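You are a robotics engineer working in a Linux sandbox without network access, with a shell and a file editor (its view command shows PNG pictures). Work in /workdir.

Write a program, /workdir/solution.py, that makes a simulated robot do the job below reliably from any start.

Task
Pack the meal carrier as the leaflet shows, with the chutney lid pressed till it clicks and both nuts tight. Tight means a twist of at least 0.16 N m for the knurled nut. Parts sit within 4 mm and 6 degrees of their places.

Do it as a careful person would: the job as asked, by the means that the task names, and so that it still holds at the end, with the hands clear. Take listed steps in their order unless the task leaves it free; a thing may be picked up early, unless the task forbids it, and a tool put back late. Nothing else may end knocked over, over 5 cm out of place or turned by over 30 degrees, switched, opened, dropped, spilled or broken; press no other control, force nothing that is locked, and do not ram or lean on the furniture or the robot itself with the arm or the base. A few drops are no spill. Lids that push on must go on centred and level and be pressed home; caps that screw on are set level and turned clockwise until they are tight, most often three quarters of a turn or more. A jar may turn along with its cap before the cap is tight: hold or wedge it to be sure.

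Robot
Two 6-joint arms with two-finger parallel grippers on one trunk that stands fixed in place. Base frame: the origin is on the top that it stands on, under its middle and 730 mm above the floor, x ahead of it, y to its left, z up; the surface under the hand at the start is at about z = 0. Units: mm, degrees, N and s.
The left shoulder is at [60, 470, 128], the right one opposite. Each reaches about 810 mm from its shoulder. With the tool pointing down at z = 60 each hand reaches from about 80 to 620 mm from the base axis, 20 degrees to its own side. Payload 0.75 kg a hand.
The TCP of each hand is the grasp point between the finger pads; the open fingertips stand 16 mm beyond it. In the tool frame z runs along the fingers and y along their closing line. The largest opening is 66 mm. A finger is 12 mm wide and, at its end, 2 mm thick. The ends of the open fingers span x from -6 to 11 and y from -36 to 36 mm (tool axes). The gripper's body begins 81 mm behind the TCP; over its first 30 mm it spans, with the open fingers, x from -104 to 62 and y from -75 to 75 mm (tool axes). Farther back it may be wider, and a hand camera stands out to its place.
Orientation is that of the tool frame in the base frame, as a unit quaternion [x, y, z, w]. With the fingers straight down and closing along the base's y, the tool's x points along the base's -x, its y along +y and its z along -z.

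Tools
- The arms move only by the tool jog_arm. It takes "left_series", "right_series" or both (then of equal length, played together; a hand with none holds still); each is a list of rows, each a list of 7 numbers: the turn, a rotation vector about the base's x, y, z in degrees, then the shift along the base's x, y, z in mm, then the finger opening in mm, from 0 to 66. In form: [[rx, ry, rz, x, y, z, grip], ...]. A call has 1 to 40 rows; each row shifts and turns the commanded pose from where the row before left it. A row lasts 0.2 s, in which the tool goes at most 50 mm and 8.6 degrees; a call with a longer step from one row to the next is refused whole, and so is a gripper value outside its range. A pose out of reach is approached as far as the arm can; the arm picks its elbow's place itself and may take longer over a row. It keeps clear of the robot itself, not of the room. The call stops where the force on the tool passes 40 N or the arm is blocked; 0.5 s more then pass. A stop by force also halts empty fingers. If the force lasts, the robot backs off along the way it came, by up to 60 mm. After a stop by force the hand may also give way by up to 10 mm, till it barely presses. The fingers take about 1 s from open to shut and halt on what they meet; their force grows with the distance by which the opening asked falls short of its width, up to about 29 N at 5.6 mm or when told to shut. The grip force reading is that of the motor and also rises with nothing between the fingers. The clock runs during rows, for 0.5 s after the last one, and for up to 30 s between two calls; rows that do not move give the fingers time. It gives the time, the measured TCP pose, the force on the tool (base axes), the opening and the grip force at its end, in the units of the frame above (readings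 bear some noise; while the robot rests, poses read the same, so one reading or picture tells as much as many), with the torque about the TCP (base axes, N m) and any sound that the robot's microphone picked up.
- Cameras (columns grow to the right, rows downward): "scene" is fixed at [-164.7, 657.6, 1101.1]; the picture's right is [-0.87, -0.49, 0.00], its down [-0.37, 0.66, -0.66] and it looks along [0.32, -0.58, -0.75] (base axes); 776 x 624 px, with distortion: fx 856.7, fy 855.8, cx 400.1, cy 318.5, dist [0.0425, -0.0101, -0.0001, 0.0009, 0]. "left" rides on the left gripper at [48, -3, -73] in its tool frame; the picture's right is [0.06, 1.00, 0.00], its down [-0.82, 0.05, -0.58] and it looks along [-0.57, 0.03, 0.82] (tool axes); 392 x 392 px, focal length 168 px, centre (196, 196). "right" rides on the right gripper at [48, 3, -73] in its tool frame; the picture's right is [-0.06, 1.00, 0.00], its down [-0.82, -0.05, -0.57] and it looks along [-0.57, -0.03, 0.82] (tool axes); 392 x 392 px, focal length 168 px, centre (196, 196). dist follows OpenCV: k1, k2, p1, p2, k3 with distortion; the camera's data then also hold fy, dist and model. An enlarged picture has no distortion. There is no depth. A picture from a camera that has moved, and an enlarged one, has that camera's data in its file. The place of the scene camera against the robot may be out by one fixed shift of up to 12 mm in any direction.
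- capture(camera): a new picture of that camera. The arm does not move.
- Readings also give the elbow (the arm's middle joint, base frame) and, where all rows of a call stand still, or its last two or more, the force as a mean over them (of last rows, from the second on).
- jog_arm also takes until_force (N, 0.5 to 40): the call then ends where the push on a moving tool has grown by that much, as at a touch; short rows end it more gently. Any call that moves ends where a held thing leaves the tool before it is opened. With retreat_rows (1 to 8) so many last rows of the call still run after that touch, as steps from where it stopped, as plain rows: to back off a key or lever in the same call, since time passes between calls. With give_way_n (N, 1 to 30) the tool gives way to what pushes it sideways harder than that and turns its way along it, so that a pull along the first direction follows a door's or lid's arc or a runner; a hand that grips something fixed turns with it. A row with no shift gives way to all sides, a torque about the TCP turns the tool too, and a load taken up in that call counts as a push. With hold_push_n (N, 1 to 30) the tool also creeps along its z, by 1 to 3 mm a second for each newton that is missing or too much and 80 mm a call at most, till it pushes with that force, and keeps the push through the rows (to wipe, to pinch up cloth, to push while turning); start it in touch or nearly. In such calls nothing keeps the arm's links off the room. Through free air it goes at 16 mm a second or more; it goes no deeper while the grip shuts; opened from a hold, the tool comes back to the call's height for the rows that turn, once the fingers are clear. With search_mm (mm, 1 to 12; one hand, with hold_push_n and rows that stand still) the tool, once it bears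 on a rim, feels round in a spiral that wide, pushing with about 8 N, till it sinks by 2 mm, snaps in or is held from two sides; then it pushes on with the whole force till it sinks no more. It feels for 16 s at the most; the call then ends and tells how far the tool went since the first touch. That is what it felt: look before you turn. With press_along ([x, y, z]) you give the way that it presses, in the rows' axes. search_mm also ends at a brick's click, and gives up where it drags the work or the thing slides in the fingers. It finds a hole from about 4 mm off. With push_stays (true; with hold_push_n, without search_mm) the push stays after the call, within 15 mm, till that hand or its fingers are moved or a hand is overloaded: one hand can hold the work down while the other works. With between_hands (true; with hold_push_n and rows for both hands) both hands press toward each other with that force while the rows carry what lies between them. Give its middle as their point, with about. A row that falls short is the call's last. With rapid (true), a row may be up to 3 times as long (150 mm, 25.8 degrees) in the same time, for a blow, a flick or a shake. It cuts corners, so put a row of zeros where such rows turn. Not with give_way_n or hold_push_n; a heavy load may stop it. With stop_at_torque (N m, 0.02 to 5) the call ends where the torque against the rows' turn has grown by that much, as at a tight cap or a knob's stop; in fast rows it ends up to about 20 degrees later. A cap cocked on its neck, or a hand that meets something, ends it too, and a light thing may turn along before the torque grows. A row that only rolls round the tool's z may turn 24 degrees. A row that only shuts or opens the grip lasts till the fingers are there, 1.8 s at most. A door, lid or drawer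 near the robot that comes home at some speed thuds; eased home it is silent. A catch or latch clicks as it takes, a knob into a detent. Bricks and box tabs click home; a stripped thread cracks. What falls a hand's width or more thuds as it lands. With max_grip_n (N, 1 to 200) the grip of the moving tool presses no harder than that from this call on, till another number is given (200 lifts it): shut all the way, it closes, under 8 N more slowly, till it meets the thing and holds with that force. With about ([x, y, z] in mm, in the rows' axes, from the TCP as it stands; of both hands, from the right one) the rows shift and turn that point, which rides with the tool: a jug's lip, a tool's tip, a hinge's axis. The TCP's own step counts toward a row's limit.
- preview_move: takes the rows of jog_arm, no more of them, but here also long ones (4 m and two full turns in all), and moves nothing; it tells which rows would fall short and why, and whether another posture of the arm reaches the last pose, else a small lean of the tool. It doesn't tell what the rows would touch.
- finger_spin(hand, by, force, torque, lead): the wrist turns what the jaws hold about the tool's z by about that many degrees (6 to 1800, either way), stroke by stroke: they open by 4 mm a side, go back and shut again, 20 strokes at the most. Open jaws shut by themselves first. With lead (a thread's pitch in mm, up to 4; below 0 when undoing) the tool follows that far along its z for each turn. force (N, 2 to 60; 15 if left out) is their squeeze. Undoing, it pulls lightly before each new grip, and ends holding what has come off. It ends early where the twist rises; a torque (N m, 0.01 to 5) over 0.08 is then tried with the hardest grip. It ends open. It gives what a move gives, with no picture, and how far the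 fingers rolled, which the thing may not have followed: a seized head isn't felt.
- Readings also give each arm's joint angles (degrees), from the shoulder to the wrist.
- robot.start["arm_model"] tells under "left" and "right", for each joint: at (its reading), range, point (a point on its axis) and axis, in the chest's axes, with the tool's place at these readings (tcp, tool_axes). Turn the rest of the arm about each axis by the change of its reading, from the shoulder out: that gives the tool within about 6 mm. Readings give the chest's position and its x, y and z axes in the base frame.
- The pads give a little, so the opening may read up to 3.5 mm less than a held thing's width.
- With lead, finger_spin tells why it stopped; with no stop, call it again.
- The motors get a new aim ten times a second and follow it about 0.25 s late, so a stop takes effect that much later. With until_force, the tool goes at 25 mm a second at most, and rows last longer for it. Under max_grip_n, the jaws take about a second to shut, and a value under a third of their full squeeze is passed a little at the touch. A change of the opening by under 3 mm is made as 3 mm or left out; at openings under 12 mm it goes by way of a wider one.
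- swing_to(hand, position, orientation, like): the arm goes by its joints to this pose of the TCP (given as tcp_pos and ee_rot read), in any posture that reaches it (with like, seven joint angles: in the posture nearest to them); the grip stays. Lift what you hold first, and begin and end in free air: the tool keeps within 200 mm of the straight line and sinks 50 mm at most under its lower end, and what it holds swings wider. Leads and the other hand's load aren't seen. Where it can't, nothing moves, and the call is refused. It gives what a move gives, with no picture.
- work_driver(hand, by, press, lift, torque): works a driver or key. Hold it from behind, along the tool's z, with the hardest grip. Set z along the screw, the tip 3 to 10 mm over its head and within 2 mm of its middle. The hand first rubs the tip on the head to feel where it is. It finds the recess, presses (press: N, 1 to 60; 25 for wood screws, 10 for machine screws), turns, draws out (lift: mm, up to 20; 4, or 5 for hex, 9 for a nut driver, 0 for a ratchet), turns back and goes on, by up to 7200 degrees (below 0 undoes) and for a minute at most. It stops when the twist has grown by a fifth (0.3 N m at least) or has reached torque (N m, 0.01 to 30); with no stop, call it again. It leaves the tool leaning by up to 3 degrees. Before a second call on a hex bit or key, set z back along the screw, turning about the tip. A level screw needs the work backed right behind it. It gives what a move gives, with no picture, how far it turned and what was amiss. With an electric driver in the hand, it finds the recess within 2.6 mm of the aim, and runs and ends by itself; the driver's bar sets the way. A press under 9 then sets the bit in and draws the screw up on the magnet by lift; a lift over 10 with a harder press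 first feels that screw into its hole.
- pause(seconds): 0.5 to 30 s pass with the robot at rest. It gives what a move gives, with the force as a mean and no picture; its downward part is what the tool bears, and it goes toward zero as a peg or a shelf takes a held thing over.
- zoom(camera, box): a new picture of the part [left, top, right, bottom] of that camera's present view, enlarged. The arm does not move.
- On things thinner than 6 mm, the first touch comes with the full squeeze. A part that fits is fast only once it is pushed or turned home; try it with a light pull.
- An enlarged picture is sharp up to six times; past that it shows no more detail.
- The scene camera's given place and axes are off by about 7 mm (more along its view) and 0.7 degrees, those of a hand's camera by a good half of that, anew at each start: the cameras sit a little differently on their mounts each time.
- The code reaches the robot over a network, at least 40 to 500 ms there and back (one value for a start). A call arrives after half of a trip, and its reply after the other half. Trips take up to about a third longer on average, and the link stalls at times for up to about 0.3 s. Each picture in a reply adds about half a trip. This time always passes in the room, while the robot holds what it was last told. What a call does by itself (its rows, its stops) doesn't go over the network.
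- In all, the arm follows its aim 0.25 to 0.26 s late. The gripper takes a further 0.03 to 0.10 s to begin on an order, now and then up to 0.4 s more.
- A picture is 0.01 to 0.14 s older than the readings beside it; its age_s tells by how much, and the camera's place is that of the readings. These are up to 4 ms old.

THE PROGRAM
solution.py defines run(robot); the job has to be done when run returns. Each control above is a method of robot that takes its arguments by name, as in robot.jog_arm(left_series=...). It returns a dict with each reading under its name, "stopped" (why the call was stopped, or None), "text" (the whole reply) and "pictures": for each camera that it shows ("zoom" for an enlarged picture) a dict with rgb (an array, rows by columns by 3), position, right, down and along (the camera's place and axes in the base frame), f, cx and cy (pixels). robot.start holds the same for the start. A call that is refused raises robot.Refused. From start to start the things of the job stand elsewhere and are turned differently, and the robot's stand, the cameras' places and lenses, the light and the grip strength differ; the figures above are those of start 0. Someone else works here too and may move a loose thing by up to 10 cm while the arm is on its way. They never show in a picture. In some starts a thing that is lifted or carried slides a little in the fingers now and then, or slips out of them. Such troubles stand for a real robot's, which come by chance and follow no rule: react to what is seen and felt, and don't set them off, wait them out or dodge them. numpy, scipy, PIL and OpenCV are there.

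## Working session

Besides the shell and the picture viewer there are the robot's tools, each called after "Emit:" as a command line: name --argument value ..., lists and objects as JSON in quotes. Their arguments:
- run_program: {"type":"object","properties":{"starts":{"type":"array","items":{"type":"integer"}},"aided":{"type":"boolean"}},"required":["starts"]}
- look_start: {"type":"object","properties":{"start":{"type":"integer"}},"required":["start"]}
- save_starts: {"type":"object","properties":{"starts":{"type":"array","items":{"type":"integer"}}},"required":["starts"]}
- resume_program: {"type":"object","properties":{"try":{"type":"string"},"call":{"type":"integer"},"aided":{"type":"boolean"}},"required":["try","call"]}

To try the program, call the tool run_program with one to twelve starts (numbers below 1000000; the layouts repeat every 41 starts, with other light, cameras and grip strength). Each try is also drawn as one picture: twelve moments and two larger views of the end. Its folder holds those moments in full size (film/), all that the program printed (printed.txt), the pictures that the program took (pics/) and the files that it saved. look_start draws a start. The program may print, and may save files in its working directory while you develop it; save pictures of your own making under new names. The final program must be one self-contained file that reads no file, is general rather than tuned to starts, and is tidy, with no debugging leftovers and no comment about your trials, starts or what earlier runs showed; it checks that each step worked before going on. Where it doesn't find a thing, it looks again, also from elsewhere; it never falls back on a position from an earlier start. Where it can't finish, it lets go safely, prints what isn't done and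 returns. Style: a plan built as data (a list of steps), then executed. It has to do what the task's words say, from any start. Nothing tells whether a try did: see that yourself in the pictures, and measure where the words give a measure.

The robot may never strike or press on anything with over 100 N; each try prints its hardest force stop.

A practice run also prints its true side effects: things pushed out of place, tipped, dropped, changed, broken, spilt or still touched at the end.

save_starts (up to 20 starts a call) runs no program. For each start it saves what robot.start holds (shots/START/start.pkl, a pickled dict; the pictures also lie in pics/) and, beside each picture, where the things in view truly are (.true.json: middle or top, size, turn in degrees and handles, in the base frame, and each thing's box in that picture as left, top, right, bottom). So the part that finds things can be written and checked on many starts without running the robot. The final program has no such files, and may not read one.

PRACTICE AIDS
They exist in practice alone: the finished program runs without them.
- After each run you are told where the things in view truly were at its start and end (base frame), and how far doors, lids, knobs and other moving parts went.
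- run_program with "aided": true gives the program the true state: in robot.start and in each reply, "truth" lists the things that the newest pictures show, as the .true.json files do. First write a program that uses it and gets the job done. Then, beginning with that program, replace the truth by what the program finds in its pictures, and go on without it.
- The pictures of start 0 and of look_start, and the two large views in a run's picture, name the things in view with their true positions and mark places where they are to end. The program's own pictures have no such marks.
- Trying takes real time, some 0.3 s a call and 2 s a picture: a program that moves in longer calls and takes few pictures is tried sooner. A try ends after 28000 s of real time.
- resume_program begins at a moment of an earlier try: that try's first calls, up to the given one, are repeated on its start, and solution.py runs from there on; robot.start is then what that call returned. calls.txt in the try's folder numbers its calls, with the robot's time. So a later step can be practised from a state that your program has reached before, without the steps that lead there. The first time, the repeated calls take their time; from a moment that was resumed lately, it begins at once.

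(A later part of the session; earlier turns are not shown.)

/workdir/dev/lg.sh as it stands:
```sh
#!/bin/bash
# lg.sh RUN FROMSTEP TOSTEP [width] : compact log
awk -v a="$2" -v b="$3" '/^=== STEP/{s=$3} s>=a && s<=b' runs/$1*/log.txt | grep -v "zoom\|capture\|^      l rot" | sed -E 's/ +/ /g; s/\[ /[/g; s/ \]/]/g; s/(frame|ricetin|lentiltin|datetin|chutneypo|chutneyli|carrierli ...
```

```bash
cd /workdir; cp -r src /tmp/src_020; dev/lg.sh 020_start1/ 15 15 200 2>/dev/null | head -5; ls runs | tail -12; awk '/^=== STEP/{s=$3} s==15' runs/020_start1/log.txt | grep -v "zoom\|capture\|^      l rot\|truth\|^reach" | sed -E 's/ +/ /g; s/\[ /[/g' | cut -c1-210 | head -120
```

```text
019_start8
019_start9
020_start1
020_start10
020_start11
020_start12
020_start2
020_start4
020_start5
020_start7
020_start8
020_start9
=== STEP 15 put on spoon from call 611 cpu 157 wall 2199 rss 265
INJECT spoon ('drop', (1, 0, 0), 2, 80, -60, -25)
grip spoon [412.9 109.4 129. ] tilt [0. 0.] yaw 87.7 crowding 0.00 effort 0.77
 #612 t=1074 jog l 14 [410.7, 104.8, 182.7] F [4.8, -4.5, 2.5] w 65.8 0.1 
locate spoon True l:spoon=0.51/168 l:spoonstan=0.80/87 rot [0.1 -0.3 2.4] mm [-1. 0.9 0.1] at [412.1 113.4 4.1] tilt [-0.3 -0.1] yaw -89.9
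 #614 t=1076 jog l 4 [407.6, 109.6, 160.4] F [1.4, -1.0, 0.0] w 29.8 0.1 
 #615 t=1077 jog l 4 [407.9, 107.3, 160.7] F [3.9, -5.2, 0.4] w 29.8 0.0 
 #616 t=1078 jog l 4 [407.4, 108.5, 161.1] F [3.9, -3.9, 1.4] w 29.8 0.0 
 #617 t=1080 jog l 4 [408.3, 108.2, 162.9] F [1.9, -1.2, 0.6] w 29.8 0.1 
locate spoon True l:spoon=0.70/189 l:spoonstan=0.79/116 rot [-0.2 0. -0. ] mm [0.2 -0.3 0.4] at [412.3 113. 4.5] tilt [-0.3 0.1] yaw -89.9
 #619 t=1082 jog l 8 [405.5, 109.7, 125.6] F [-1.0, -0.2, -0.3] w 29.8 0.0 
 #620 t=1084 jog l 5 [408.4, 107.7, 129.8] F [3.7, -3.4, 1.1] w 29.8 0.1 
locate spoon True l:spoon=0.71/180 l:spoonstan=0.81/108 rot [-0.1 -0. -0.3] mm [0.1 -0.4 0.8] at [412.4 112.6 5.3] tilt [-0.3 0.2] yaw -90.2
 #622 t=1086 jog l 2 {'max_grip_n': 200} [408.5, 108.1, 129.6] F [3.5, -2.8, 2.2] w 4.9 22.2 [0.05, 0.11, 0.02]
 #623 t=1088 jog l 8 [409.5, 107.0, 167.3] F [0.2, 0.8, -0.8] w 4.9 22.2 
 #624 t=1091 jog l 14 [349.3, 82.3, 213.1] F [-1.8, 2.7, -1.9] w 4.9 21.6 
 #625 t=1093 jog l 2 {'max_grip_n': 200} [349.3, 82.2, 213.2] F [0.9, 0.0, 0.1] w 65.3 0.1 [0.06, 0.02, -0.02]
 #626 t=1094 jog l 2 {'max_grip_n': 200} [349.3, 82.2, 213.3] F [0.0, -0.1, -0.1] w 65.3 0.1 [0.06, -0.02, 0.0]
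 #627 t=1096 jog l 2 {'max_grip_n': 200} [349.4, 82.0, 213.3] F [1.6, -2.2, 1.3] w 0.0 17.4 [0.11, 0.02, 0.01]
TROUBLE Trouble('injected')
RECOVER
 #628 t=1097 jog l 2 {'max_grip_n': 200} [349.4, 82.0, 213.3] F [0.5, -0.8, -0.1] w 13.9 0.1 [0.02, 0.01, 0.0]
 #629 t=1099 jog l 9 [350.6, 80.5, 252.2] F [-1.4, 1.9, -1.7] w 13.9 0.1 
 #630 t=1102 jog l 3 [350.7, 80.1, 252.3] F [1.5, -1.2, 0.6] w 65.8 0.0 
detect spoon 1 True 0.8s [283.1 -90.1 4. ] tilt [0. 0.] yaw -45.0 err [-95. -139.] -56
 #632 t=1106 jog l 14 [279.6, -90.6, 219.1] F [-0.2, 2.8, -1.4] w 65.8 0.1 
 #634 t=1109 jog l 10 [279.2, 6.1, 227.5] F [2.7, -4.8, 1.4] w 65.8 0.1 
evidence spoon 0 [([378.0, 49.0, 12.0], 98, 11.0)]
evidence lying spoon 0 [([378.0, 49.0, 12.0], 98, 11.0)]
detect lying spoon 1 True 3.8s [159.8 145. 3.8] tilt [0.7 1.9] yaw -179.5 
 #636 t=1116 jog l 10 [152.8, 145.3, 237.4] F [0.4, -1.3, 0.9] w 65.8 0.2 
 #638 t=1118 jog l 7 [155.0, 246.9, 235.1] F [-0.5, 1.5, -0.1] w 65.8 0.1 
evidence spoon 0 [([378.0, 49.0, 12.0], 98, 11.0)]
evidence lying spoon 0 [([378.0, 49.0, 12.0], 98, 11.0)]
 #640 t=1123 jog l 17 [296.3, 230.8, 267.0] F [-0.5, 0.6, -1.3] w 65.8 0.0 
detect spoon 2 False 1.9s 
detect lying spoon 2 True 11.8s [380.1 55.3 7.6] tilt [2. -6.2] yaw 9.3 
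 #642 t=1140 jog l 16 [377.7, 51.7, 222.0] F [4.3, -4.6, 2.1] w 65.8 0.1 
 #644 t=1142 jog l 7 [378.9, 153.8, 231.2] F [2.7, -1.5, 2.0] w 65.8 0.0 
evidence spoon 0 [([378.0, 49.0, 12.0], 98, 11.0)]
evidence lying spoon 54 [380.9 52.3 3.7] tilt [4.8 -8.5] yaw 10.6 [([378.0, 49.0, 12.0], 98, 11.0)]
=== STEP 15 put on spoon from call 645 cpu 180 wall 2315 rss 265
grip lying spoon [382.8 47. 19. ] tilt [-4.8 8.5] yaw 100.1 crowding 0.00 effort 0.82
 #646 t=1148 jog l 16 [377.1, 46.5, 145.4] F [-1.1, 1.1, -0.5] w 65.8 0.0 
locate lying spoon True l:spoon=0.59/242 rot [-0. -0. -0.2] mm [-0.3 -0.4 0.9] at [380.6 51.9 4.6] tilt [4.7 -8.5] yaw 10.4
 #648 t=1151 jog l 9 [378.9, 48.3, 50.8] F [3.0, -4.4, 0.7] w 22.3 0.1 
 #649 t=1152 jog l 5 [378.4, 45.4, 51.1] F [5.4, -6.5, 0.1] w 22.3 0.0 
 #650 t=1154 jog l 4 [377.7, 46.3, 50.7] F [2.9, -2.5, -1.1] w 22.3 0.1 
 #651 t=1155 jog l 4 [379.8, 45.4, 55.4] F [-0.9, 1.5, -1.7] w 22.3 0.0 
locate lying spoon True l:spoon=0.69/260 rot [-0.1 -0. 0.3] mm [-0.6 -0.1 1.2] at [380.1 51.8 5.8] tilt [4.7 -8.4] yaw 10.7
 #653 t=1157 jog l 8 [378.6, 47.2, 25.0] F [-4.1, 4.7, -0.4] w 22.3 0.1 
 #654 t=1158 jog l 3 [377.6, 46.2, 21.5] F [-0.9, -0.1, 0.6] w 22.3 0.0 
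locate lying spoon True l:spoon=0.68/271 rot [0. -0. -0.1] mm [0.2 -0.2 0.1] at [380.2 51.6 5.9] tilt [4.7 -8.4] yaw 10.6
 #656 t=1160 jog l 3 [378.7, 44.7, 21.5] F [0.8, 0.5, 0.1] w 22.3 0.0 
 #657 t=1161 jog l 2 {'max_grip_n': 200} [378.7, 45.0, 20.4] F [2.4, -4.6, 2.1] w 6.6 21.8 [0.18, 0.11, 0.02]
 #658 t=1170 jog l 40 [312.2, 252.6, 61.0] F [0.9, -0.2, 2.4] w 6.8 21.8 
 #659 t=1171 jog l 5 [311.7, 253.9, 40.3] F [-0.4, -0.5, -1.6] w 6.8 22.3 
 #660 t=1174 jog l 8 [312.0, 249.4, 23.3] F [0.1, 0.6, 0.0] w 6.8 22.0 
 #661 t=1175 jog l 4 [312.4, 250.0, 22.7] F [1.4, -0.3, -1.1] w 6.8 22.2 
 #662 t=1176 jog l 2 {'max_grip_n': 200} [312.5, 249.9, 22.8] F [0.8, -0.4, -1.9] w 15.8 0.0 [0.02, 0.05, 0.02]
 #663 t=1177 jog l 2 {'max_grip_n': 200} [312.6, 249.7, 23.0] F [-0.1, 0.6, -0.9] w 40.8 0.0 [0.04, 0.04, -0.03]
 #664 t=1180 jog l 10 [312.9, 246.9, 77.6] F [-2.2, 1.1, -0.2] w 40.8 0.1 
 #665 t=1182 jog l 9 [315.8, 243.8, 231.0] F [-2.5, 2.3, -1.8] w 65.8 0.0 
detect spoon 1 True 0.7s [280. 276.8 4. ] tilt [0. 0.] yaw -20.7 err [-30. 24.] -81
 #667 t=1185 jog l 5 [278.2, 272.5, 231.1] F [1.9, -0.7, 2.6] w 65.8 0.0 
 #669 t=1187 jog l 7 [278.3, 373.8, 230.6] F [-1.2, 0.5, -0.2] w 65.8 0.0 
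evidence spoon 0 [([310.0, 253.0, 8.0], 90, 60.0)]
evidence lying spoon 46 [310.2 258.7 6. ] tilt [5.1 8.4] yaw 60.5 [([310.0, 253.0, 8.0], 90, 60.0)]
grip lying spoon [319.9 255.8 19.3] tilt [-34.7 10.8] yaw 142.7 crowding 0.00 effort 0.79
 #671 t=1192 jog l 14 [354.6, 241.2, 145.4] F [-1.5, 0.8, -0.7] w 65.8 0.0 
locate lying spoon True l:spoon=0.65/256 rot [0.1 0. 1.2] mm [1.6 -4.3 -8.1] at [311.8 254.3 -2.1] tilt [5. 8.4] yaw 61.6
 #673 t=1195 jog l 11 [336.5, 244.2, 35.0] F [0.5, -0.4, -0.4] w 22.4 0.1 
 #674 t=1196 jog l 3 [339.7, 244.0, 37.6] F [2.9, -2.4, -0.4] w 22.4 0.0 
locate lying spoon True l:spoon=0.58/236 rot [-0.1 -0.1 0.2] mm [0.4 -0.9 1. ] at [312.2 253.4 -1.1] tilt [4.9 8.4] yaw 61.8
 #676 t=1198 jog l 7 [323.9, 248.4, 22.4] F [6.0, -2.2, 10.0] w 22.3 0.0 
 #677 t=1200 jog l 4 [323.8, 248.4, 22.1] F [3.4, -0.3, 18.6] w 22.1 0.1 
 #678 t=1201 jog l 4 [323.7, 248.4, 22.0] F [4.2, -0.2, 23.8] w 22.1 0.1 
 #679 t=1203 jog l 8 [322.7, 248.6, 21.8] F [3.6, 2.8, 26.4] w 22.1 0.0 
 #680 t=1205 jog l 7 [323.0, 248.9, 22.2] F [2.0, -0.9, 7.2] w 22.1 0.0 STOP stopped in row 7 (left hand): the force on the tool passed its limit at 40 N (the readings are from after the stop); the commanded po
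TROUBLE Trouble('the left arm was stopped (stopped in row 7 (left hand): the force on the tool passed its limit at 40 N (the readings are from after the stop); the commanded pose is now the measured one)')
RECOVER
 #681 t=1207 jog l 9 [347.7, 243.4, 49.0] F [-0.4, 0.6, -1.4] w 22.4 0.1 ['stops so far: 1, the hardest at 40 N'] 
 #682 t=1210 jog l 10 [350.7, 241.9, 230.7] F [-0.1, -0.1, -1.2] w 65.5 0.1 ['stops so far: 1, the hardest at 40 N'] 
detect spoon 1 False 1.0s 
detect lying spoon 1 True 5.4s [111. -105.9 0.4] tilt [-1.7 -2. ] yaw -31.3 
 #684 t=1221 jog l 22 [107.5, -107.2, 220.1] F [-0.6, 3.2, -2.4] w 65.5 0.0 ['stops so far: 1, the hardest at 40 N'] 
 #686 t=1224 jog l 7 [106.8, -7.2, 230.6] F [0.0, -4.7, 1.3] w 65.5 0.0 ['stops so far: 1, the hardest at 40 N'] 
evidence spoon 0 [([307.0, 254.0, 8.0], 90, 60.0)]
evidence lying spoon 0 [([307.0, 254.0, 8.0], 90, 60.0)]
 #688 t=1229 jog l 20 [297.3, 235.0, 275.2] F [-1.0, 0.9, -0.2] w 65.5 0.0 ['stops so far: 1, the hardest at 40 N'] 
detect spoon 2 False 1.7s 
detect lying spoon 2 True 12.4s [309.2 256.9 3.4] tilt [1.8 -1.7] yaw 61.4 
 #690 t=1246 jog l 11 [304.6, 253.1, 231.8] F [-1.4, 0.6, -0.4] w 65.5 0.1 ['stops so far: 1, the hardest at 40 N'] 
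 #692 t=1248 jog l 7 [306.5, 353.8, 231.1] F [-0.1, -0.1, 0.3] w 65.5 0.0 ['stops so far: 1, the hardest at 40 N'] 
evidence spoon 0 [([307.0, 254.0, 8.0], 90, 60.0)]
evidence lying spoon 36 [309.9 259.1 2.5] tilt [0. 0.] yaw 60.0 [([307.0, 254.0, 8.0], 90, 60.0)]
=== STEP 15 put on spoon from call 693 cpu 207 wall 2478 rss 265
grip lying spoon [318.3 254.2 16.1] tilt [-30.5 17.7] yaw 150.0 crowding 0.00 effort 0.79
 #694 t=1252 jog l 12 [348.3, 233.3, 145.9] F [0.6, 0.3, 0.2] w 65.5 0.1 ['stops so far: 1, the hardest at 40 N'] 
locate lying spoon True l:spoon=0.67/272 rot [0. 0. -1.6] mm [0.7 -0.9 -3.9] at [310.6 258.1 -1.4] tilt [0. 0.] yaw 58.4
 #696 t=1256 jog l 11 [331.1, 240.8, 37.7] F [2.1, -1.3, -1.7] w 21.6 0.1 ['stops so far: 1, the hardest at 40 N'] 
 #697 t=1257 jog l 4 [334.2, 239.4, 40.2] F [3.1, -2.9, 0.9] w 21.6 0.1 ['stops so far: 1, the hardest at 40 N'] 
locate lying spoon True l:spoon=0.56/232 rot [0. 0. 2.9] mm [-0.5 -2.6 0.3] at [310. 255.5 -1.1] tilt [0. 0.] yaw 61.2
 #699 t=1260 jog l 8 [319.0, 248.1, 20.1] F [4.5, -2.6, 11.4] w 21.6 0.1 ['stops so far: 1, the hardest at 40 N'] 
 #700 t=1261 jog l 4 [318.9, 248.1, 20.1] F [5.1, -2.2, 15.4] w 21.6 0.0 ['stops so far: 1, the hardest at 40 N'] 
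 #701 t=1262 jog l 4 [318.8, 248.2, 20.0] F [3.2, -0.8, 17.7] w 21.6 0.1 ['stops so far: 1, the hardest at 40 N'] 
 #702 t=1264 jog l 7 [317.2, 248.9, 20.1] F [3.2, -0.1, 18.0] w 21.6 0.6 ['stops so far: 1, the hardest at 40 N'] 
 #703 t=1266 jog l 6 [317.3, 248.9, 20.0] F [3.2, -0.2, 21.2] w 21.8 0.2 ['stops so far: 1, the hardest at 40 N'] 
 #704 t=1268 jog l 6 [317.4, 248.8, 20.1] F [4.9, -0.1, 22.1] w 21.9 1.2 ['stops so far: 1, the hardest at 40 N'] 
 #705 t=1269 jog l 4 [315.5, 248.8, 20.4] F [4.2, -1.3, 11.8] w 21.8 0.8 ['stops so far: 1, the hardest at 40 N'] 
locate lying spoon True l:spoon=0.56/242 rot [0. 0. 0.3] mm [-3.8 0.2 0.2] at [306.2 255.7 -0.8] tilt [0. 0.] yaw 61.6
 #707 t=1271 jog l 5 [314.9, 248.1, 19.9] F [5.3, -1.5, 23.9] w 21.9 1.2 ['stops so far: 1, the hardest at 40 N'] 
 #708 t=1272 jog l 4 [314.9, 248.1, 19.8] F [6.1, -1.0, 29.6] w 21.9 0.8 ['stops so far: 1, the hardest at 40 N'] 
 #709 t=1274 jog l 4 [314.8, 248.1, 19.8] F [2.9, 2.6, 29.1] w 21.9 0.9 ['stops so far: 1, the hardest at 40 N'] 
 #710 t=1276 jog l 6 [314.8, 248.0, 19.8] F [5.1, 0.5, 28.6] w 21.9 0.5 ['stops so far: 1, the hardest at 40 N'] 
 #711 t=1277 jog l 6 [314.7, 248.0, 19.7] F [6.2, 0.6, 33.5] w 21.9 0.8 ['stops so far: 1, the hardest at 40 N'] 
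 #712 t=1278 jog l 6 [314.9, 248.2, 19.9] F [1.2, -0.8, 7.8] w 21.6 0.0 STOP stopped in row 3 (left hand): the force on the tool passed its limit at 42 N (the readings are from after the stop); the commanded po
TROUBLE Trouble('the left arm was stopped (stopped in row 3 (left hand): the force on the tool passed its limit at 42 N (the readings are from after the stop); the commanded pose is now the measured one)')
RECOVER
 #713 t=1281 jog l 9 [335.8, 238.1, 48.3] F [-2.4, 1.5, -0.9] w 21.6 0.0 ['stops so far: 2, the hardest at 42 N'] 
```

```bash
cd /workdir && for f in runs/01[2-9]*/log.txt runs/02*/log.txt; do awk -v f=$(dirname $f) '/^=== STEP/{st=$3" "$6" "$7} /left the tool/ && /STOP/{print f, st, "|", prev; print "      ", $0} /^ #.* jog /{prev=$0}' $f; done | sed -E 's/ +/ /g; s/\[ /[/g' | cut -c1-190
```

```text
runs/012_start0 2 frame from | #28 t=70 jog r 2 {'max_grip_n': 200} [284.6, -73.3, 35.9] F [1.1, 2.3, 0.4] w 18.1 29.1 [0.1, 0.1, 0.05]
 #29 t=74 jog r 26 [248.6, -21.3, 59.1] F [-1.5, -2.3, -0.3] w 0.0 21.7 STOP stopped in row 10 (right hand): the held thing left the tool; the commanded pose is now the measured one ['stoppe
runs/014_start0 5 date tin | #259 t=636 jog l 8 [440.9, 230.7, 90.8] F [1.5, -1.5, -1.1] w 3.1 28.5 
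 #260 t=638 jog l 31 [442.6, 228.6, 190.4] F [-0.3, 0.2, -2.6] w 0.0 20.0 STOP stopped in row 6 (left hand): the held thing left the tool; the commanded pose is now the measured one ['stoppe
runs/014_start5 5 date tin | #150 t=349 jog l 2 {'max_grip_n': 200} [448.7, 239.4, 47.6] F [2.7, -1.6, 0.1] w 3.0 33.3 [0.06, 0.06, 0.02]
 #151 t=350 jog l 8 [449.9, 238.8, 83.1] F [0.8, -0.3, -1.8] w 0.0 25.6 STOP stopped in row 6 (left hand): the held thing left the tool; the commanded pose is now the measured one ['stopped 
runs/015_start14 12 second nut | #713 t=1278 jog r 3 [141.1, -53.4, 175.6] F [-4.0, -1.6, 0.7] w 22.4 24.0 
 #714 t=1280 jog r 3 [134.9, -52.9, 175.7] F [-0.2, 0.4, -0.5] w 0.0 18.9 STOP stopped in row 3 (right hand): the held thing left the tool; the commanded pose is now the measured one ['stopp
runs/015_start2 5 date tin | #147 t=266 jog l 2 {'max_grip_n': 200} [450.6, 251.0, 45.9] F [-2.1, 1.4, 0.4] w 3.2 26.0 [-0.08, -0.15, 0.03]
 #148 t=268 jog l 8 [452.1, 249.5, 80.7] F [0.5, -0.7, -2.8] w 0.0 19.7 STOP stopped in row 6 (left hand): the held thing left the tool; the commanded pose is now the measured one ['stopped 
runs/015_start3 12 second nut | #717 t=1088 jog r 3 [157.0, -34.6, 168.7] F [-2.7, 1.1, 0.7] w 22.2 33.3 
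 #718 t=1090 jog r 3 [148.2, -33.3, 168.5] F [0.6, -0.4, -0.5] w 0.0 25.7 STOP stopped in row 3 (right hand): the held thing left the tool; the commanded pose is now the measured one ['stopp
runs/015_start6 12 second nut | #681 t=1189 jog r 3 [123.5, -41.1, 171.3] F [-3.9, 3.1, 0.6] w 22.4 32.6 
 #682 t=1191 jog r 3 [115.8, -42.4, 172.2] F [-0.1, -0.4, 0.2] w 0.0 23.1 STOP stopped in row 3 (right hand): the held thing left the tool; the commanded pose is now the measured one ['stopp
runs/017_start1 4 lentil tin | #102 t=210 jog r 8 [288.9, -372.1, 84.9] F [-1.2, -0.4, -3.7] w 3.4 22.3 
 #103 t=212 jog r 29 [291.1, -371.6, 168.0] F [0.1, 0.2, -2.5] w 0.0 17.2 STOP stopped in row 6 (right hand): the held thing left the tool; the commanded pose is now the measured one ['stopp
runs/017_start10 4 lentil tin | #105 t=242 jog r 2 {'max_grip_n': 200} [281.7, -372.7, 47.8] F [2.6, 1.3, 0.4] w 3.2 31.4 [0.03, 0.19, 0.01]
 #106 t=244 jog r 8 [283.3, -372.2, 80.9] F [0.6, -0.4, -3.7] w 0.0 20.8 STOP stopped in row 5 (right hand): the held thing left the tool; the commanded pose is now the measured one ['stoppe
runs/017_start11 4 lentil tin | #103 t=226 jog r 2 {'max_grip_n': 200} [297.3, -371.6, 50.8] F [1.6, 0.8, -0.4] w 3.2 32.5 [-0.13, 0.2, 0.01]
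 #104 t=228 jog r 8 [297.7, -371.4, 86.6] F [0.5, -1.0, -2.5] w 0.0 23.9 STOP stopped in row 6 (right hand): the held thing left the tool; the commanded pose is now the measured one ['stoppe
runs/017_start11 10 handle from | #305 t=551 jog r 8 [473.7, -351.8, 85.2] F [-2.8, -0.9, -1.9] w 12.8 32.9 
 #306 t=553 jog r 36 [476.5, -350.1, 174.7] F [0.5, 0.1, -2.5] w 0.0 25.6 STOP stopped in row 6 (right hand): the held thing left the tool; the commanded pose is now the measured one ['stopp
runs/017_start2 9 carrier lid | #503 t=833 jog r 3 [227.1, -42.4, 198.8] F [2.1, 4.9, -1.0] w 43.6 26.0 
 #506 t=837 jog r 8 [227.9, -42.4, 183.6] F [0.5, 1.6, 1.4] w 0.0 20.1 STOP stopped in row 8 (right hand): the held thing left the tool; the commanded pose is now the measured one ['stopped 
runs/018_start17 5 date tin | #132 t=285 jog l 2 {'max_grip_n': 200} [438.2, 258.3, 47.0] F [0.4, 0.2, -0.2] w 3.0 33.3 [-0.01, -0.15, 0.02]
 #133 t=287 jog l 8 [439.4, 258.0, 83.0] F [-0.5, 0.5, -3.1] w 0.0 23.5 STOP stopped in row 7 (left hand): the held thing left the tool; the commanded pose is now the measured one ['stopped 
runs/018_start18 2 frame from | #29 t=109 jog r 2 {'max_grip_n': 200} [322.0, -92.0, 37.6] F [0.9, 3.7, -0.7] w 18.3 31.2 [0.01, 0.09, -0.02]
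 #30 t=113 jog r 30 [254.2, -20.3, 59.9] F [-1.3, -3.8, -1.1] w 0.0 20.9 STOP stopped in row 14 (right hand): the held thing left the tool; the commanded pose is now the measured one ['stopp
runs/020_start10 3 rice tin | #77 t=206 jog l 8 [295.6, 233.1, 84.3] F [1.7, -3.7, -2.3] w 3.2 30.9 
 #78 t=208 jog l 30 [296.1, 231.7, 231.3] F [0.4, -0.9, -2.7] w 0.0 23.8 STOP stopped in row 9 (left hand): the held thing left the tool; the commanded pose is now the measured one ['stopped
runs/020_start11 3 rice tin | #49 t=149 jog l 2 {'max_grip_n': 200} [309.4, 233.4, 48.9] F [1.1, -1.1, -1.1] w 3.2 33.0 [0.07, 0.05, -0.03]
 #50 t=150 jog l 8 [310.2, 232.5, 86.6] F [0.2, -0.6, -2.5] w 0.0 24.6 STOP stopped in row 7 (left hand): the held thing left the tool; the commanded pose is now the measured one ['stopped i
runs/020_start11 4 lentil tin | #111 t=245 jog r 2 {'max_grip_n': 200} [296.7, -372.6, 48.1] F [1.1, -0.3, -0.1] w 3.2 33.1 [0.05, 0.01, 0.01]
 #112 t=247 jog r 8 [298.1, -371.8, 86.2] F [0.5, -0.2, -2.5] w 0.0 23.3 STOP stopped in row 7 (right hand): the held thing left the tool; the commanded pose is now the measured one ['stoppe
```

```bash
cd /workdir && awk '/^=== STEP/{s=$3} s==3' runs/020_start10/log.txt | grep -v "zoom\|capture\|^      l rot\|truth\|^reach" | sed -E 's/ +/ /g; s/\[ /[/g' | cut -c1-200 | head -70
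```

```text
=== STEP 3 put on rice tin from call 43 cpu 52 wall 350 rss 264
INJECT rice tin ('drop', (1, 0, 0), 3, 110, -30, -20)
grip rice tin [319. 257.6 50. ] tilt [0. 0.] yaw 90.3 crowding 0.00 effort 0.76
 #44 t=149 jog l 15 [314.4, 252.7, 147.4] F [-1.2, 0.4, -1.0] w 66.0 0.0 
locate rice tin True l:ricetin=0.84/453 rot [0. 0. -0.2] mm [-0.9 -0.8 -0. ] at [267.4 259.6 4. ] tilt [0. 0.] yaw -89.9
 #46 t=152 jog l 7 [313.1, 252.5, 83.4] F [1.9, -1.5, -1.0] w 21.8 0.1 
locate rice tin True l:ricetin=0.65/325 rot [0. 0. -0.1] mm [0.2 -1.2 0.4] at [267.6 258.4 4.3] tilt [0. 0.] yaw -90.0
 #48 t=155 jog l 7 [312.9, 252.5, 49.7] F [-0.5, 0.2, -1.6] w 21.8 0.0 
 #49 t=156 jog l 4 [314.4, 250.6, 49.8] F [2.9, -1.8, -1.2] w 21.8 0.0 
locate rice tin True l:ricetin=0.64/268 rot [0. 0. 0.] mm [0. -0.2 -0.1] at [267.6 258.2 4.2] tilt [0. 0.] yaw -89.9
 #51 t=158 jog l 2 {'max_grip_n': 200} [314.6, 250.9, 49.9] F [1.5, -0.8, -0.1] w 3.3 30.6 [-0.01, 0.1, -0.04]
 #52 t=161 jog l 8 [314.4, 250.2, 86.2] F [0.1, -0.4, -3.8] w 3.2 31.8 
 #53 t=165 jog l 14 [283.4, 229.3, 161.8] F [-1.3, 0.8, -2.8] w 3.2 31.1 
 #54 t=167 jog l 2 {'max_grip_n': 200} [283.6, 229.2, 162.0] F [-1.6, 1.7, -0.4] w 65.6 0.0 ['heard: thud'] [-0.05, -0.01, -0.01]
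 #55 t=168 jog l 2 {'max_grip_n': 200} [283.7, 229.1, 162.1] F [-1.4, 1.2, -0.7] w 65.6 0.0 [-0.09, -0.05, 0.01]
 #56 t=170 jog l 2 {'max_grip_n': 200} [283.8, 229.0, 162.5] F [-1.5, 1.5, -1.0] w 0.0 23.0 [-0.1, -0.03, -0.02]
TROUBLE Trouble('injected')
RECOVER
 #57 t=172 jog l 2 {'max_grip_n': 200} [283.7, 228.7, 162.5] F [0.2, -0.2, -0.5] w 12.0 0.1 [0.11, 0.08, 0.04]
 #58 t=174 jog l 9 [285.1, 227.9, 204.3] F [0.9, 0.2, 0.6] w 12.0 0.1 
 #59 t=176 jog l 4 [285.2, 227.3, 230.1] F [-0.4, -0.2, -0.4] w 65.5 0.1 
detect rice tin 1 True 0.2s [248.5 241.4 4. ] tilt [0. 0.] yaw -87.2 err [2. 5.] 1
 #61 t=179 jog l 11 [242.9, 236.0, 230.8] F [-1.8, 2.0, -0.8] w 65.5 0.0 
 #63 t=182 jog l 7 [243.7, 335.3, 231.7] F [-2.1, 0.6, 0.1] w 65.5 0.1 
evidence rice tin 268 [248.9 240.7 3.8] tilt [0. 0.] yaw -87.3 [([246.0, 236.0, 25.0], 0, -88.0)]
=== STEP 3 put on rice tin from call 64 cpu 54 wall 418 rss 264
grip rice tin [299.7 240. 49.8] tilt [0. 0.] yaw 92.7 crowding 0.00 effort 0.76
 #65 t=188 jog l 18 [294.3, 235.4, 144.3] F [0.8, -0.2, -1.3] w 65.5 0.1 
locate rice tin True l:ricetin=0.78/449 rot [0. 0. -0.1] mm [-0.7 -0.5 0.3] at [248.3 240.1 4. ] tilt [0. 0.] yaw -87.4
 #67 t=190 jog l 7 [293.4, 237.5, 82.8] F [0.6, -0.4, -1.5] w 21.8 0.1 
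 #68 t=192 jog l 4 [294.4, 234.6, 87.1] F [-0.2, -0.9, -0.3] w 21.8 0.2 
 #69 t=193 jog l 4 [295.0, 235.2, 86.0] F [0.7, 0.2, -0.7] w 21.8 0.0 
locate rice tin True l:ricetin=0.63/324 rot [0. 0. -0.1] mm [-0.4 -0.5 0.5] at [247.8 239.6 4.5] tilt [0. 0.] yaw -87.6
 #71 t=196 jog l 8 [292.1, 235.6, 48.2] F [0.3, -0.1, -1.4] w 21.8 0.0 
 #72 t=198 jog l 4 [295.7, 233.5, 53.4] F [-0.4, 0.1, 0.4] w 21.8 0.0 
 #73 t=200 jog l 4 [293.8, 235.6, 50.2] F [-1.4, 1.0, -0.2] w 21.8 0.1 
locate rice tin True l:ricetin=0.67/282 rot [0. 0. -0.1] mm [0.4 -0.5 0.3] at [248.2 239.1 4.8] tilt [0. 0.] yaw -87.7
 #75 t=202 jog l 3 [294.5, 234.6, 50.3] F [-0.9, 0.4, 0.1] w 21.8 0.1 
 #76 t=203 jog l 2 {'max_grip_n': 200} [295.2, 233.9, 50.3] F [2.8, -1.7, 0.9] w 3.3 31.1 [0.11, 0.2, -0.03]
 #77 t=206 jog l 8 [295.6, 233.1, 84.3] F [1.7, -3.7, -2.3] w 3.2 30.9 
 #78 t=208 jog l 30 [296.1, 231.7, 231.3] F [0.4, -0.9, -2.7] w 0.0 23.8 STOP stopped in row 9 (left hand): the held thing left the tool; the commanded pose is now the measured one ['stopped in row 9 
TROUBLE Trouble('the left arm was stopped (stopped in row 9 (left hand): the held thing left the tool; the commanded pose is now the measured one)')
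RECOVER
 #79 t=210 jog l 2 {'max_grip_n': 200} [296.2, 231.9, 231.4] F [0.8, 0.4, 0.3] w 12.0 0.1 [0.03, 0.06, 0.02]
 #80 t=212 jog l 3 [296.2, 231.8, 231.4] F [-0.1, 0.8, 0.6] w 66.0 0.1 
detect rice tin 1 True 0.4s [343.9 232. 4. ] tilt [0. 0.] yaw -84.5 err [2. 0.] 1
 #82 t=216 jog l 13 [339.7, 225.7, 225.7] F [1.8, -1.6, -0.2] w 66.0 0.1 
 #84 t=218 jog l 7 [339.2, 325.7, 232.9] F [-2.4, 0.8, -0.5] w 66.0 0.0 
evidence rice tin 0 [([342.0, 232.0, 46.0], 28, -85.0)]
 #86 t=222 jog l 8 [295.1, 229.1, 267.1] F [1.5, 0.2, 0.2] w 66.0 0.1 
detect rice tin 2 True 0.9s [344.2 238.5 4. ] tilt [0. 0.] yaw -84.4 err [2. 7.] 1
 #88 t=226 jog l 11 [339.8, 232.3, 226.4] F [3.0, -1.0, 0.1] w 66.0 0.1 
 #90 t=229 jog l 7 [341.0, 332.7, 234.9] F [-0.9, 1.1, -0.5] w 66.0 0.0 
evidence rice tin 0 [([342.0, 232.0, 46.0], 28, -85.0)]
 #92 t=233 jog l 11 [202.9, 264.3, 199.4] F [-0.8, 1.7, -0.8] w 66.0 0.0 
detect rice tin 2 False 1.0s 
 #94 t=241 jog l 31 [326.5, 167.1, 214.9] F [1.8, -1.4, -0.9] w 66.0 0.0 
detect rice tin 2 False 1.0s 
 #96 t=251 jog l 40 [337.3, 267.8, 219.2] F [-2.9, 1.4, -2.1] w 66.0 0.2 
 #97 t=253 jog l 4 [337.9, 268.1, 219.4] F [3.1, -0.5, -0.1] w 66.0 0.1 
detect rice tin 2 False 0.9s 
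TROUBLE in recover Trouble('the rice tin was not found')
RECOVER
 #99 t=257 jog l 9 [338.8, 267.8, 261.9] F [-1.7, 1.2, -0.3] w 66.0 0.1 
 #100 t=258 jog l 3 [338.8, 267.8, 261.8] F [-1.2, 1.6, -1.3] w 66.0 0.1 
detect rice tin 1 False 0.4s 
 #102 t=265 jog l 26 [296.5, 227.0, 265.9] F [1.6, -1.4, 0.2] w 66.0 0.1 
detect rice tin 2 False 1.0s 
 #104 t=270 jog l 14 [203.3, 263.7, 198.7] F [0.1, 2.0, -1.3] w 66.0 0.0 
detect rice tin 2 False 0.9s 
```

```bash
cd /workdir && awk '/^=== STEP/{s=$3} s==9' runs/020_start12/log.txt | grep -v "zoom\|capture\|^      l rot\|  truth\|^reach\|^ #" | sed -E 's/ +/ /g; s/\[ /[/g' | cut -c1-200 | head -50; echo; awk '/^=== STEP/{s=$3} s==15' runs/020_start8/log.txt | grep -v "zoom\|capture\|^      l rot\|^reach" | sed -E 's/ +/ /g; s/\[ /[/g' | grep -A70 "^RECOVER" | tail -n +22| cut -c1-170 | head -100
```

```text
=== STEP 9 put on carrier lid from call 262 cpu 93 wall 1115 rss 265
INJECT carrier lid ('drop', (0, 1, 0), 3, 175, -50, 170)
grip carrier lid [386.2 -365.6 25.5] tilt [0. 0.] yaw 175.2 crowding 0.00 effort 0.73
locate carrier lid True r:carrierli=0.89/458 rot [0. 0. 0.2] mm [0.2 -0.1 0.8] at [383.4 -365.5 4.8] tilt [0. 0.] yaw -94.6
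locate carrier lid True r:carrierli=0.88/450 rot [0. 0. -0.] mm [0.5 -0.2 -0.2] at [383.9 -365.6 4.6] tilt [0. 0.] yaw -94.7
locate carrier lid True r:carrierli=0.91/378 rot [0. 0. -0.] mm [0.3 -0.2 -0.3] at [384.2 -365.8 4.3] tilt [0. 0.] yaw -94.7
TROUBLE Trouble('injected')
RECOVER
detect carrier lid 1 True 0.6s [343.8 -182.1 4. ] tilt [0. 0.] yaw -92.4 err [-0. 3.] 2
evidence carrier lid 0 [([344.0, -185.0, 21.0], 9, -94.0)]
detect carrier lid 2 True 1.3s [344.1 -181.2 4. ] tilt [0. 0.] yaw -92.4 err [0. 4.] 2
evidence carrier lid 0 [([344.0, -185.0, 21.0], 9, -94.0)]
detect carrier lid 2 True 1.3s [346.4 -177.6 4. ] tilt [0. 0.] yaw -90.2 err [2. 7.] 4
evidence carrier lid 0 [([344.0, -185.0, 21.0], 9, -94.0)]
detect carrier lid 2 True 1.2s [344.5 -179.9 4. ] tilt [0. 0.] yaw -92.5 err [1. 5.] 1
evidence carrier lid 0 [([344.0, -185.0, 21.0], 9, -94.0)]
detect carrier lid 2 True 1.1s [344.3 -179.1 4. ] tilt [0. 0.] yaw -92.3 err [0. 6.] 2
evidence carrier lid 0 [([344.0, -185.0, 21.0], 9, -94.0)]
TROUBLE in recover Trouble('the carrier lid was not found')
RECOVER
detect carrier lid 1 True 0.6s [345.4 -177.8 4. ] tilt [0. 0.] yaw -92.3 err [1. 7.] 2
evidence carrier lid 0 [([344.0, -185.0, 21.0], 9, -94.0)]
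detect carrier lid 2 True 0.8s [345.8 -177.1 4. ] tilt [0. 0.] yaw -90.2 err [2. 8.] 4
evidence carrier lid 0 [([344.0, -185.0, 21.0], 9, -94.0)]
detect carrier lid 2 True 1.0s [346.7 -177.6 4. ] tilt [0. 0.] yaw -90.2 err [3. 7.] 4
evidence carrier lid 0 [([344.0, -185.0, 21.0], 9, -94.0)]
detect carrier lid 2 False 1.2s 
detect carrier lid 2 True 0.9s [345. -179.4 4. ] tilt [0. 0.] yaw -92.5 err [1. 6.] 1
evidence carrier lid 0 [([344.0, -185.0, 21.0], 9, -94.0)]
TROUBLE in recover Trouble('the carrier lid was not found')
RECOVER
detect carrier lid 1 True 0.5s [345.4 -177.3 4. ] tilt [0. 0.] yaw -92.1 err [1. 8.] 2
evidence carrier lid 0 [([344.0, -185.0, 21.0], 9, -94.0)]
detect carrier lid 2 True 1.0s [345.2 -176.7 4. ] tilt [0. 0.] yaw -90.1 err [1. 8.] 4
evidence carrier lid 417 [343.9 -181.7 13.1] tilt [-0.7 8.7] yaw -92.9 [([344.0, -185.0, 21.0], 9, -94.0)]
=== STEP 9 put on carrier lid from call 348 cpu 111 wall 1399 rss 265
grip carrier lid [346.6 -178.6 34.4] tilt [0.7 -8.7] yaw 177.3 crowding 0.36 effort 0.63
locate carrier lid True r:carrierli=0.89/469 rot [0. -0.1 -0.2] mm [1.2 -0.4 -0.2] at [345.1 -182.1 12.9] tilt [-0.8 8.7] yaw -93.1
locate carrier lid True r:carrierli=0.89/461 rot [0. 0.1 0. ] mm [0.3 0.1 -0.3] at [345.4 -182.1 12.6] tilt [-0.7 8.6] yaw -93.0
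locate carrier lid True r:carrierli=0.88/375 rot [-0. -0. 0.3] mm [1.9 1.6 -0.4] at [347.2 -180.4 12.2] tilt [-0.8 8.7] yaw -92.8
watch carrier lid [-0.7 -4.7 180.1] tilt [-1.5 -1.6] yaw 178.5 | l:frame=0.87/454 l:ricetin=0.89/205 l:lentiltin=0.95/230 l:datetin=0.91/420 l:chutneypo=0.62/42 l:chutneyli=0.95/79 l:carrierli=0.89/35
watch carrier lid [-0.6 0.5 172.2] tilt [-1.2 -1.5] yaw 179.6 | l:frame=0.90/449 l:ricetin=0.88/215 l:lentiltin=0.93/234 l:datetin=0.91/413 l:chutneypo=0.60/44 l:chutneyli=0.94/69 l:carrierli=0.90/364
watch carrier lid [0.2 0. 173.7] tilt [-0.7 0.4] yaw -179.8 | l:frame=0.89/459 l:ricetin=0.88/216 l:lentiltin=0.93/234 l:datetin=0.91/422 l:chutneypo=0.66/43 l:chutneyli=0.97/78 l:carrierli=0.87/359 r
watch carrier lid [0.4 0. 157.9] tilt [-0.7 0.4] yaw -179.8 | l:frame=0.89/477 l:ricetin=0.90/222 l:lentiltin=0.94/241 l:datetin=0.92/419 l:chutneypo=0.69/46 l:chutneyli=0.76/47 l:carrierli=0.92/356 r
watch carrier lid [0.3 0.9 132.5] tilt [-0.7 0.3] yaw -179.9 | l:frame=0.85/487 l:ricetin=0.92/229 l:lentiltin=0.94/253 l:datetin=0.88/280 l:carrierli=0.91/364 r:frame=0.48/17 r:lentiltin=0.64/13 r:da
watch carrier lid [0.2 1.1 131.7] tilt [-0.3 -0.3] yaw -179.9 | l:frame=0.86/488 l:ricetin=0.92/230 l:lentiltin=0.94/254 l:datetin=0.82/257 l:carrierli=0.92/360 r:frame=0.65/18 r:lentiltin=0.30/11 r:d
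watch carrier lid [0.3 1.6 130.8] tilt [-0. 0.1] yaw -180.0 | l:frame=0.87/499 l:ricetin=0.90/229 l:lentiltin=0.92/254 l:datetin=0.78/261 l:carrierli=0.97/399 r:frame=0.84/448 r:ricetin=0.74/268 r:len

 #604 t=1042 jog l 2 {'max_grip_n': 200} [313.3, 89.3, 20.4] F [1.0, -0.8, 0.5] w 6.6 32.4 [0.01, -0.08, -0.04]
 #605 t=1051 jog l 40 [324.8, 235.6, 36.0] F [-0.1, -1.3, 1.1] w 6.6 33.4 
 #606 t=1052 jog l 2 [324.5, 236.1, 36.1] F [-0.2, -0.5, -1.9] w 6.6 33.2 
 #607 t=1054 jog l 8 [323.7, 233.6, 21.0] F [-1.0, -0.8, -2.8] w 6.6 32.9 
 #608 t=1055 jog l 2 {'max_grip_n': 200} [323.8, 233.5, 21.3] F [-0.6, -0.3, -2.0] w 15.6 0.1 [-0.11, -0.09, -0.01]
 #609 t=1057 jog l 2 {'max_grip_n': 200} [323.6, 233.5, 21.7] F [-0.5, 0.4, -2.4] w 40.5 0.0 [-0.12, -0.08, 0.0]
 #610 t=1059 jog l 10 [326.1, 231.2, 74.6] F [0.6, -0.1, 1.0] w 40.5 0.0 
 #611 t=1062 jog l 9 [328.5, 230.3, 230.7] F [-2.0, 2.1, -2.3] w 66.0 0.1 
detect spoon 1 True 0.6s [310.6 230.3 4. ] tilt [0. 0.] yaw -30.2 err [-11. -12.] 90
 #613 t=1064 jog l 6 [323.7, 228.1, 224.4] F [-0.3, 0.1, -2.6] w 66.0 0.0 
 #615 t=1066 jog l 7 [322.0, 331.9, 234.5] F [0.3, 0.1, 0.5] w 66.0 0.1 
evidence spoon -51 [298.1 247.7 3.9] tilt [0. 0.] yaw -35.8 [([322.0, 242.0, 8.0], 90, 60.0)]
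evidence lying spoon 76 [311. 238.6 6.2] tilt [3. -4.5] yaw 58.0 [([322.0, 242.0, 8.0], 90, 60.0)]
grip lying spoon [320. 232.4 18.9] tilt [-32.2 22.1] yaw 150.0 crowding 0.00 effort 0.86
 #617 t=1070 jog l 12 [364.8, 211.9, 141.1] F [1.7, -1.6, -0.6] w 66.0 0.1 
locate lying spoon True l:spoon=0.68/241 rot [0.1 0.1 2.6] mm [-0.1 -2.2 -1.7] at [310.9 236.4 4.5] tilt [3.3 -4.4] yaw 60.6
 #619 t=1073 jog l 10 [346.9, 221.1, 33.4] F [0.1, -0.1, -0.9] w 22.2 0.1 
 #620 t=1075 jog l 4 [348.2, 220.6, 32.2] F [0.9, -0.5, -0.5] w 22.2 0.0 
 #621 t=1076 jog l 4 [348.8, 220.3, 34.3] F [-0.1, -0.9, 0.2] w 22.2 0.1 
locate lying spoon True l:spoon=0.67/268 rot [0. 0.1 -0.1] mm [0.5 -0.1 -1.5] at [311.4 236.3 3. ] tilt [3.4 -4.4] yaw 60.5
 #623 t=1078 jog l 8 [328.9, 232.3, 11.8] F [-0.7, 0.3, 1.0] w 22.2 0.6 
 #624 t=1080 jog l 4 [328.8, 232.3, 11.7] F [5.1, -4.9, 6.2] w 22.2 0.4 
 #625 t=1081 jog l 4 [328.8, 232.3, 11.7] F [2.4, -3.1, 7.5] w 22.2 0.3 
 #626 t=1083 jog l 4 [328.8, 232.3, 11.7] F [0.3, -0.8, 7.9] w 22.2 0.2 
locate lying spoon True l:spoon=0.67/258 rot [-0.1 -0. 0.1] mm [0.5 -0. 0.2] at [311.9 236.3 3.2] tilt [3.3 -4.3] yaw 60.5
 #628 t=1084 jog l 4 [328.8, 232.2, 11.8] F [-0.2, -0.5, 7.3] w 22.2 0.0 
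 #629 t=1086 jog l 4 [328.8, 232.1, 11.9] F [0.6, -2.6, 9.0] w 22.2 0.5 
 #630 t=1087 jog l 4 [328.7, 232.0, 12.0] F [2.3, -3.4, 8.5] w 22.2 0.1 
 #631 t=1088 jog l 3 [328.6, 231.8, 12.5] F [-0.7, -1.9, 6.6] w 22.2 0.6 
 #632 t=1089 jog l 3 [328.6, 231.7, 12.7] F [0.8, -3.2, 5.9] w 22.5 1.1 
 #633 t=1090 jog l 3 [328.5, 231.5, 13.0] F [0.5, -2.8, 5.4] w 22.5 1.5 
 #634 t=1092 jog l 3 [328.3, 231.3, 13.2] F [-2.6, -2.3, 4.2] w 22.5 1.1 
 #635 t=1093 jog l 2 {'max_grip_n': 200} [332.5, 235.2, 12.6] F [1.3, -1.8, 0.9] w 6.6 32.7 [0.05, 0.11, 0.04]
 #636 t=1095 jog l 8 [332.5, 236.1, 45.9] F [-0.2, -0.2, -0.8] w 6.6 33.0 
 #637 t=1104 jog l 40 [227.9, 31.0, 182.6] F [0.0, -0.2, 0.8] w 6.6 33.3 
 #638 t=1105 jog l 2 [226.9, 29.7, 184.2] F [0.5, -1.7, -1.9] w 6.6 32.9 
watch spoon [-1.2 -68.6 111.6] tilt [0. -0.8] yaw -1.2 | r:frame=0.86/309 r:ricetin=0.82/194 r:lentiltin=0.87/218 r:datetin=0.87/217 r:carrierli=0.87/232 r:handle=0.94/29
 truth [-1. -71.7 111. ] tilt 5 yaw 175.0
 #641 t=1108 jog l 8 [224.3, 36.1, 124.4] F [0.6, -2.9, -1.7] w 6.6 32.8 
 #642 t=1110 jog l 5 [225.4, 34.5, 124.1] F [0.4, -1.5, -0.1] w 6.6 33.0 
 #643 t=1111 jog l 4 [226.7, 35.5, 121.7] F [0.6, -0.5, -1.3] w 6.6 33.5 
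 #644 t=1113 jog l 3 [225.6, 34.5, 122.9] F [0.8, -1.1, -0.4] w 6.6 32.5 
watch spoon [0.4 -72.3 51.8] tilt [-0.8 -0.1] yaw -0.1 | r:frame=0.87/359 r:ricetin=0.84/226 r:lentiltin=0.84/253 r:datetin=0.84/262 r:carrierli=0.86/265 r:handle=0.94/30
 truth [0.2 -75.6 51. ] tilt 4 yaw 176.0
 #647 t=1117 jog l 8 [226.0, 36.2, 101.5] F [0.8, -0.3, -0.7] w 6.6 33.3 
watch spoon [-0.9 -73. 31.8] tilt [-0.4 0.1] yaw -0.2 | r:frame=0.87/376 r:ricetin=0.82/243 r:lentiltin=0.88/270 r:datetin=0.85/268 r:carrierli=0.87/272 r:handle=0.92/300
 truth [-0.8 -76.7 31. ] tilt 4 yaw 176.0
 #650 t=1120 jog l 3 [226.1, 35.6, 102.8] F [0.6, -1.1, -1.2] w 6.6 33.1 
 #651 t=1122 jog l 6 [224.6, 37.9, 84.8] F [1.1, -2.4, -0.4] w 6.6 33.0 
watch spoon [0.3 -72.9 16.3] tilt [-0.9 -0.6] yaw -0.1 | r:frame=0.87/372 r:ricetin=0.82/242 r:lentiltin=0.87/270 r:datetin=0.86/268 r:carrierli=0.87/262 r:handle=0.93/28
--
RECOVER
=== STEP 15 put on spoon from call 656 cpu 167 wall 2286 rss 265
 #657 t=1129 jog l 8 [225.4, 35.1, 124.3] F [0.7, -0.4, -1.6] w 6.6 33.8 
 #658 t=1131 jog l 7 [227.0, 30.5, 188.6] F [1.3, -1.8, 0.7] w 6.6 32.7 
watch spoon [-1.3 -71.2 114.7] tilt [-0.3 -0.4] yaw -0.5 | r:frame=0.86/303 r:ricetin=0.83/191 r:lentiltin=0.87/216 r:datetin=0.86/211 r:carrierli=0.87/231 r:handle=0.93/
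 truth [-1.9 -73.7 114. ] tilt 4 yaw 176.0
 #661 t=1134 jog l 8 [223.2, 35.1, 125.6] F [0.5, -0.6, -2.5] w 6.6 33.1 
 #662 t=1136 jog l 5 [225.3, 34.7, 120.2] F [0.7, 0.1, -2.8] w 6.6 32.9 
 #663 t=1137 jog l 4 [224.1, 32.3, 123.2] F [0.9, -0.7, -1.0] w 6.6 32.9 
 #664 t=1138 jog l 4 [225.3, 33.8, 121.9] F [2.1, -1.6, -0.2] w 6.6 33.4 
watch spoon [0.1 -73.3 49.7] tilt [-0.6 0.6] yaw 0.1 | r:frame=0.88/352 r:ricetin=0.86/228 r:lentiltin=0.89/255 r:datetin=0.83/264 r:carrierli=0.87/261 r:handle=0.94/303 
 truth [0.1 -74.6 49. ] tilt 3 yaw 176.0
 #667 t=1142 jog l 8 [224.7, 36.1, 101.5] F [0.3, -1.2, -1.3] w 6.6 32.6 
watch spoon [0.3 -74.8 30.7] tilt [-0.3 1. ] yaw 0.0 | r:frame=0.87/371 r:ricetin=0.84/244 r:lentiltin=0.89/271 r:datetin=0.85/268 r:carrierli=0.88/272 r:handle=0.93/293 
 truth [0.2 -76.6 30. ] tilt 3 yaw 176.0
 #670 t=1146 jog l 4 [225.0, 34.0, 104.6] F [0.5, -0.9, -2.7] w 6.6 33.1 
 #671 t=1147 jog l 5 [224.5, 35.0, 100.3] F [-0.4, -0.7, -1.2] w 6.6 32.7 
 #672 t=1149 jog l 3 [224.7, 34.5, 101.1] F [0.1, 0.8, -1.0] w 6.6 32.8 
 #673 t=1150 jog l 5 [223.5, 35.7, 85.4] F [0.2, -0.6, -0.6] w 6.6 33.6 
watch spoon [0.3 -73.2 15.7] tilt [0. 0.9] yaw -0.1 | r:frame=0.87/372 r:ricetin=0.82/243 r:lentiltin=0.87/271 r:datetin=0.87/268 r:carrierli=0.86/262 r:handle=0.93/278 r
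 truth [0.2 -75.6 15. ] tilt 3 yaw 176.0
 #676 t=1153 jog l 3 [223.8, 34.1, 87.8] F [0.4, -1.3, -1.0] w 6.6 32.7 
 #677 t=1155 jog l 4 [224.3, 33.8, 88.3] F [1.3, -1.6, -0.9] w 6.6 33.1 
 #678 t=1156 jog l 5 [223.9, 35.0, 86.4] F [0.9, 0.8, 0.4] w 6.6 32.8 
 #679 t=1158 jog l 5 [223.2, 36.1, 80.2] F [-0.3, 1.5, -1.1] w 6.6 32.3 
watch spoon [0. -72.9 10.9] tilt [0.3 0.8] yaw -0.2 | r:frame=0.87/371 r:ricetin=0.83/243 r:lentiltin=0.87/271 r:datetin=0.86/268 r:carrierli=0.86/257 r:handle=0.93/271 r
 truth [0.2 -75.6 10. ] tilt 4 yaw 176.0
 #682 t=1161 jog l 2 {'max_grip_n': 200} [222.4, 35.6, 80.3] F [0.5, 1.4, -0.8] w 14.7 0.1 [-0.03, 0.04, -0.11]
 #683 t=1163 jog l 6 [223.2, 52.5, 102.7] F [0.6, -1.0, 1.3] w 14.7 0.0 
 #684 t=1166 jog l 12 [226.0, 101.7, 272.4] F [0.1, 1.5, -0.1] w 66.0 0.1 
watch spoon [-0.2 -73.8 3.5] tilt [-1.1 0.4] yaw -0.8 | r:frame=0.86/371 r:ricetin=0.82/243 r:lentiltin=0.88/271 r:datetin=0.84/268 r:carrierli=0.86/293 r:handle=0.93/368
 truth [-0.9 -74.7 5. ] tilt 3 yaw 175.0
```

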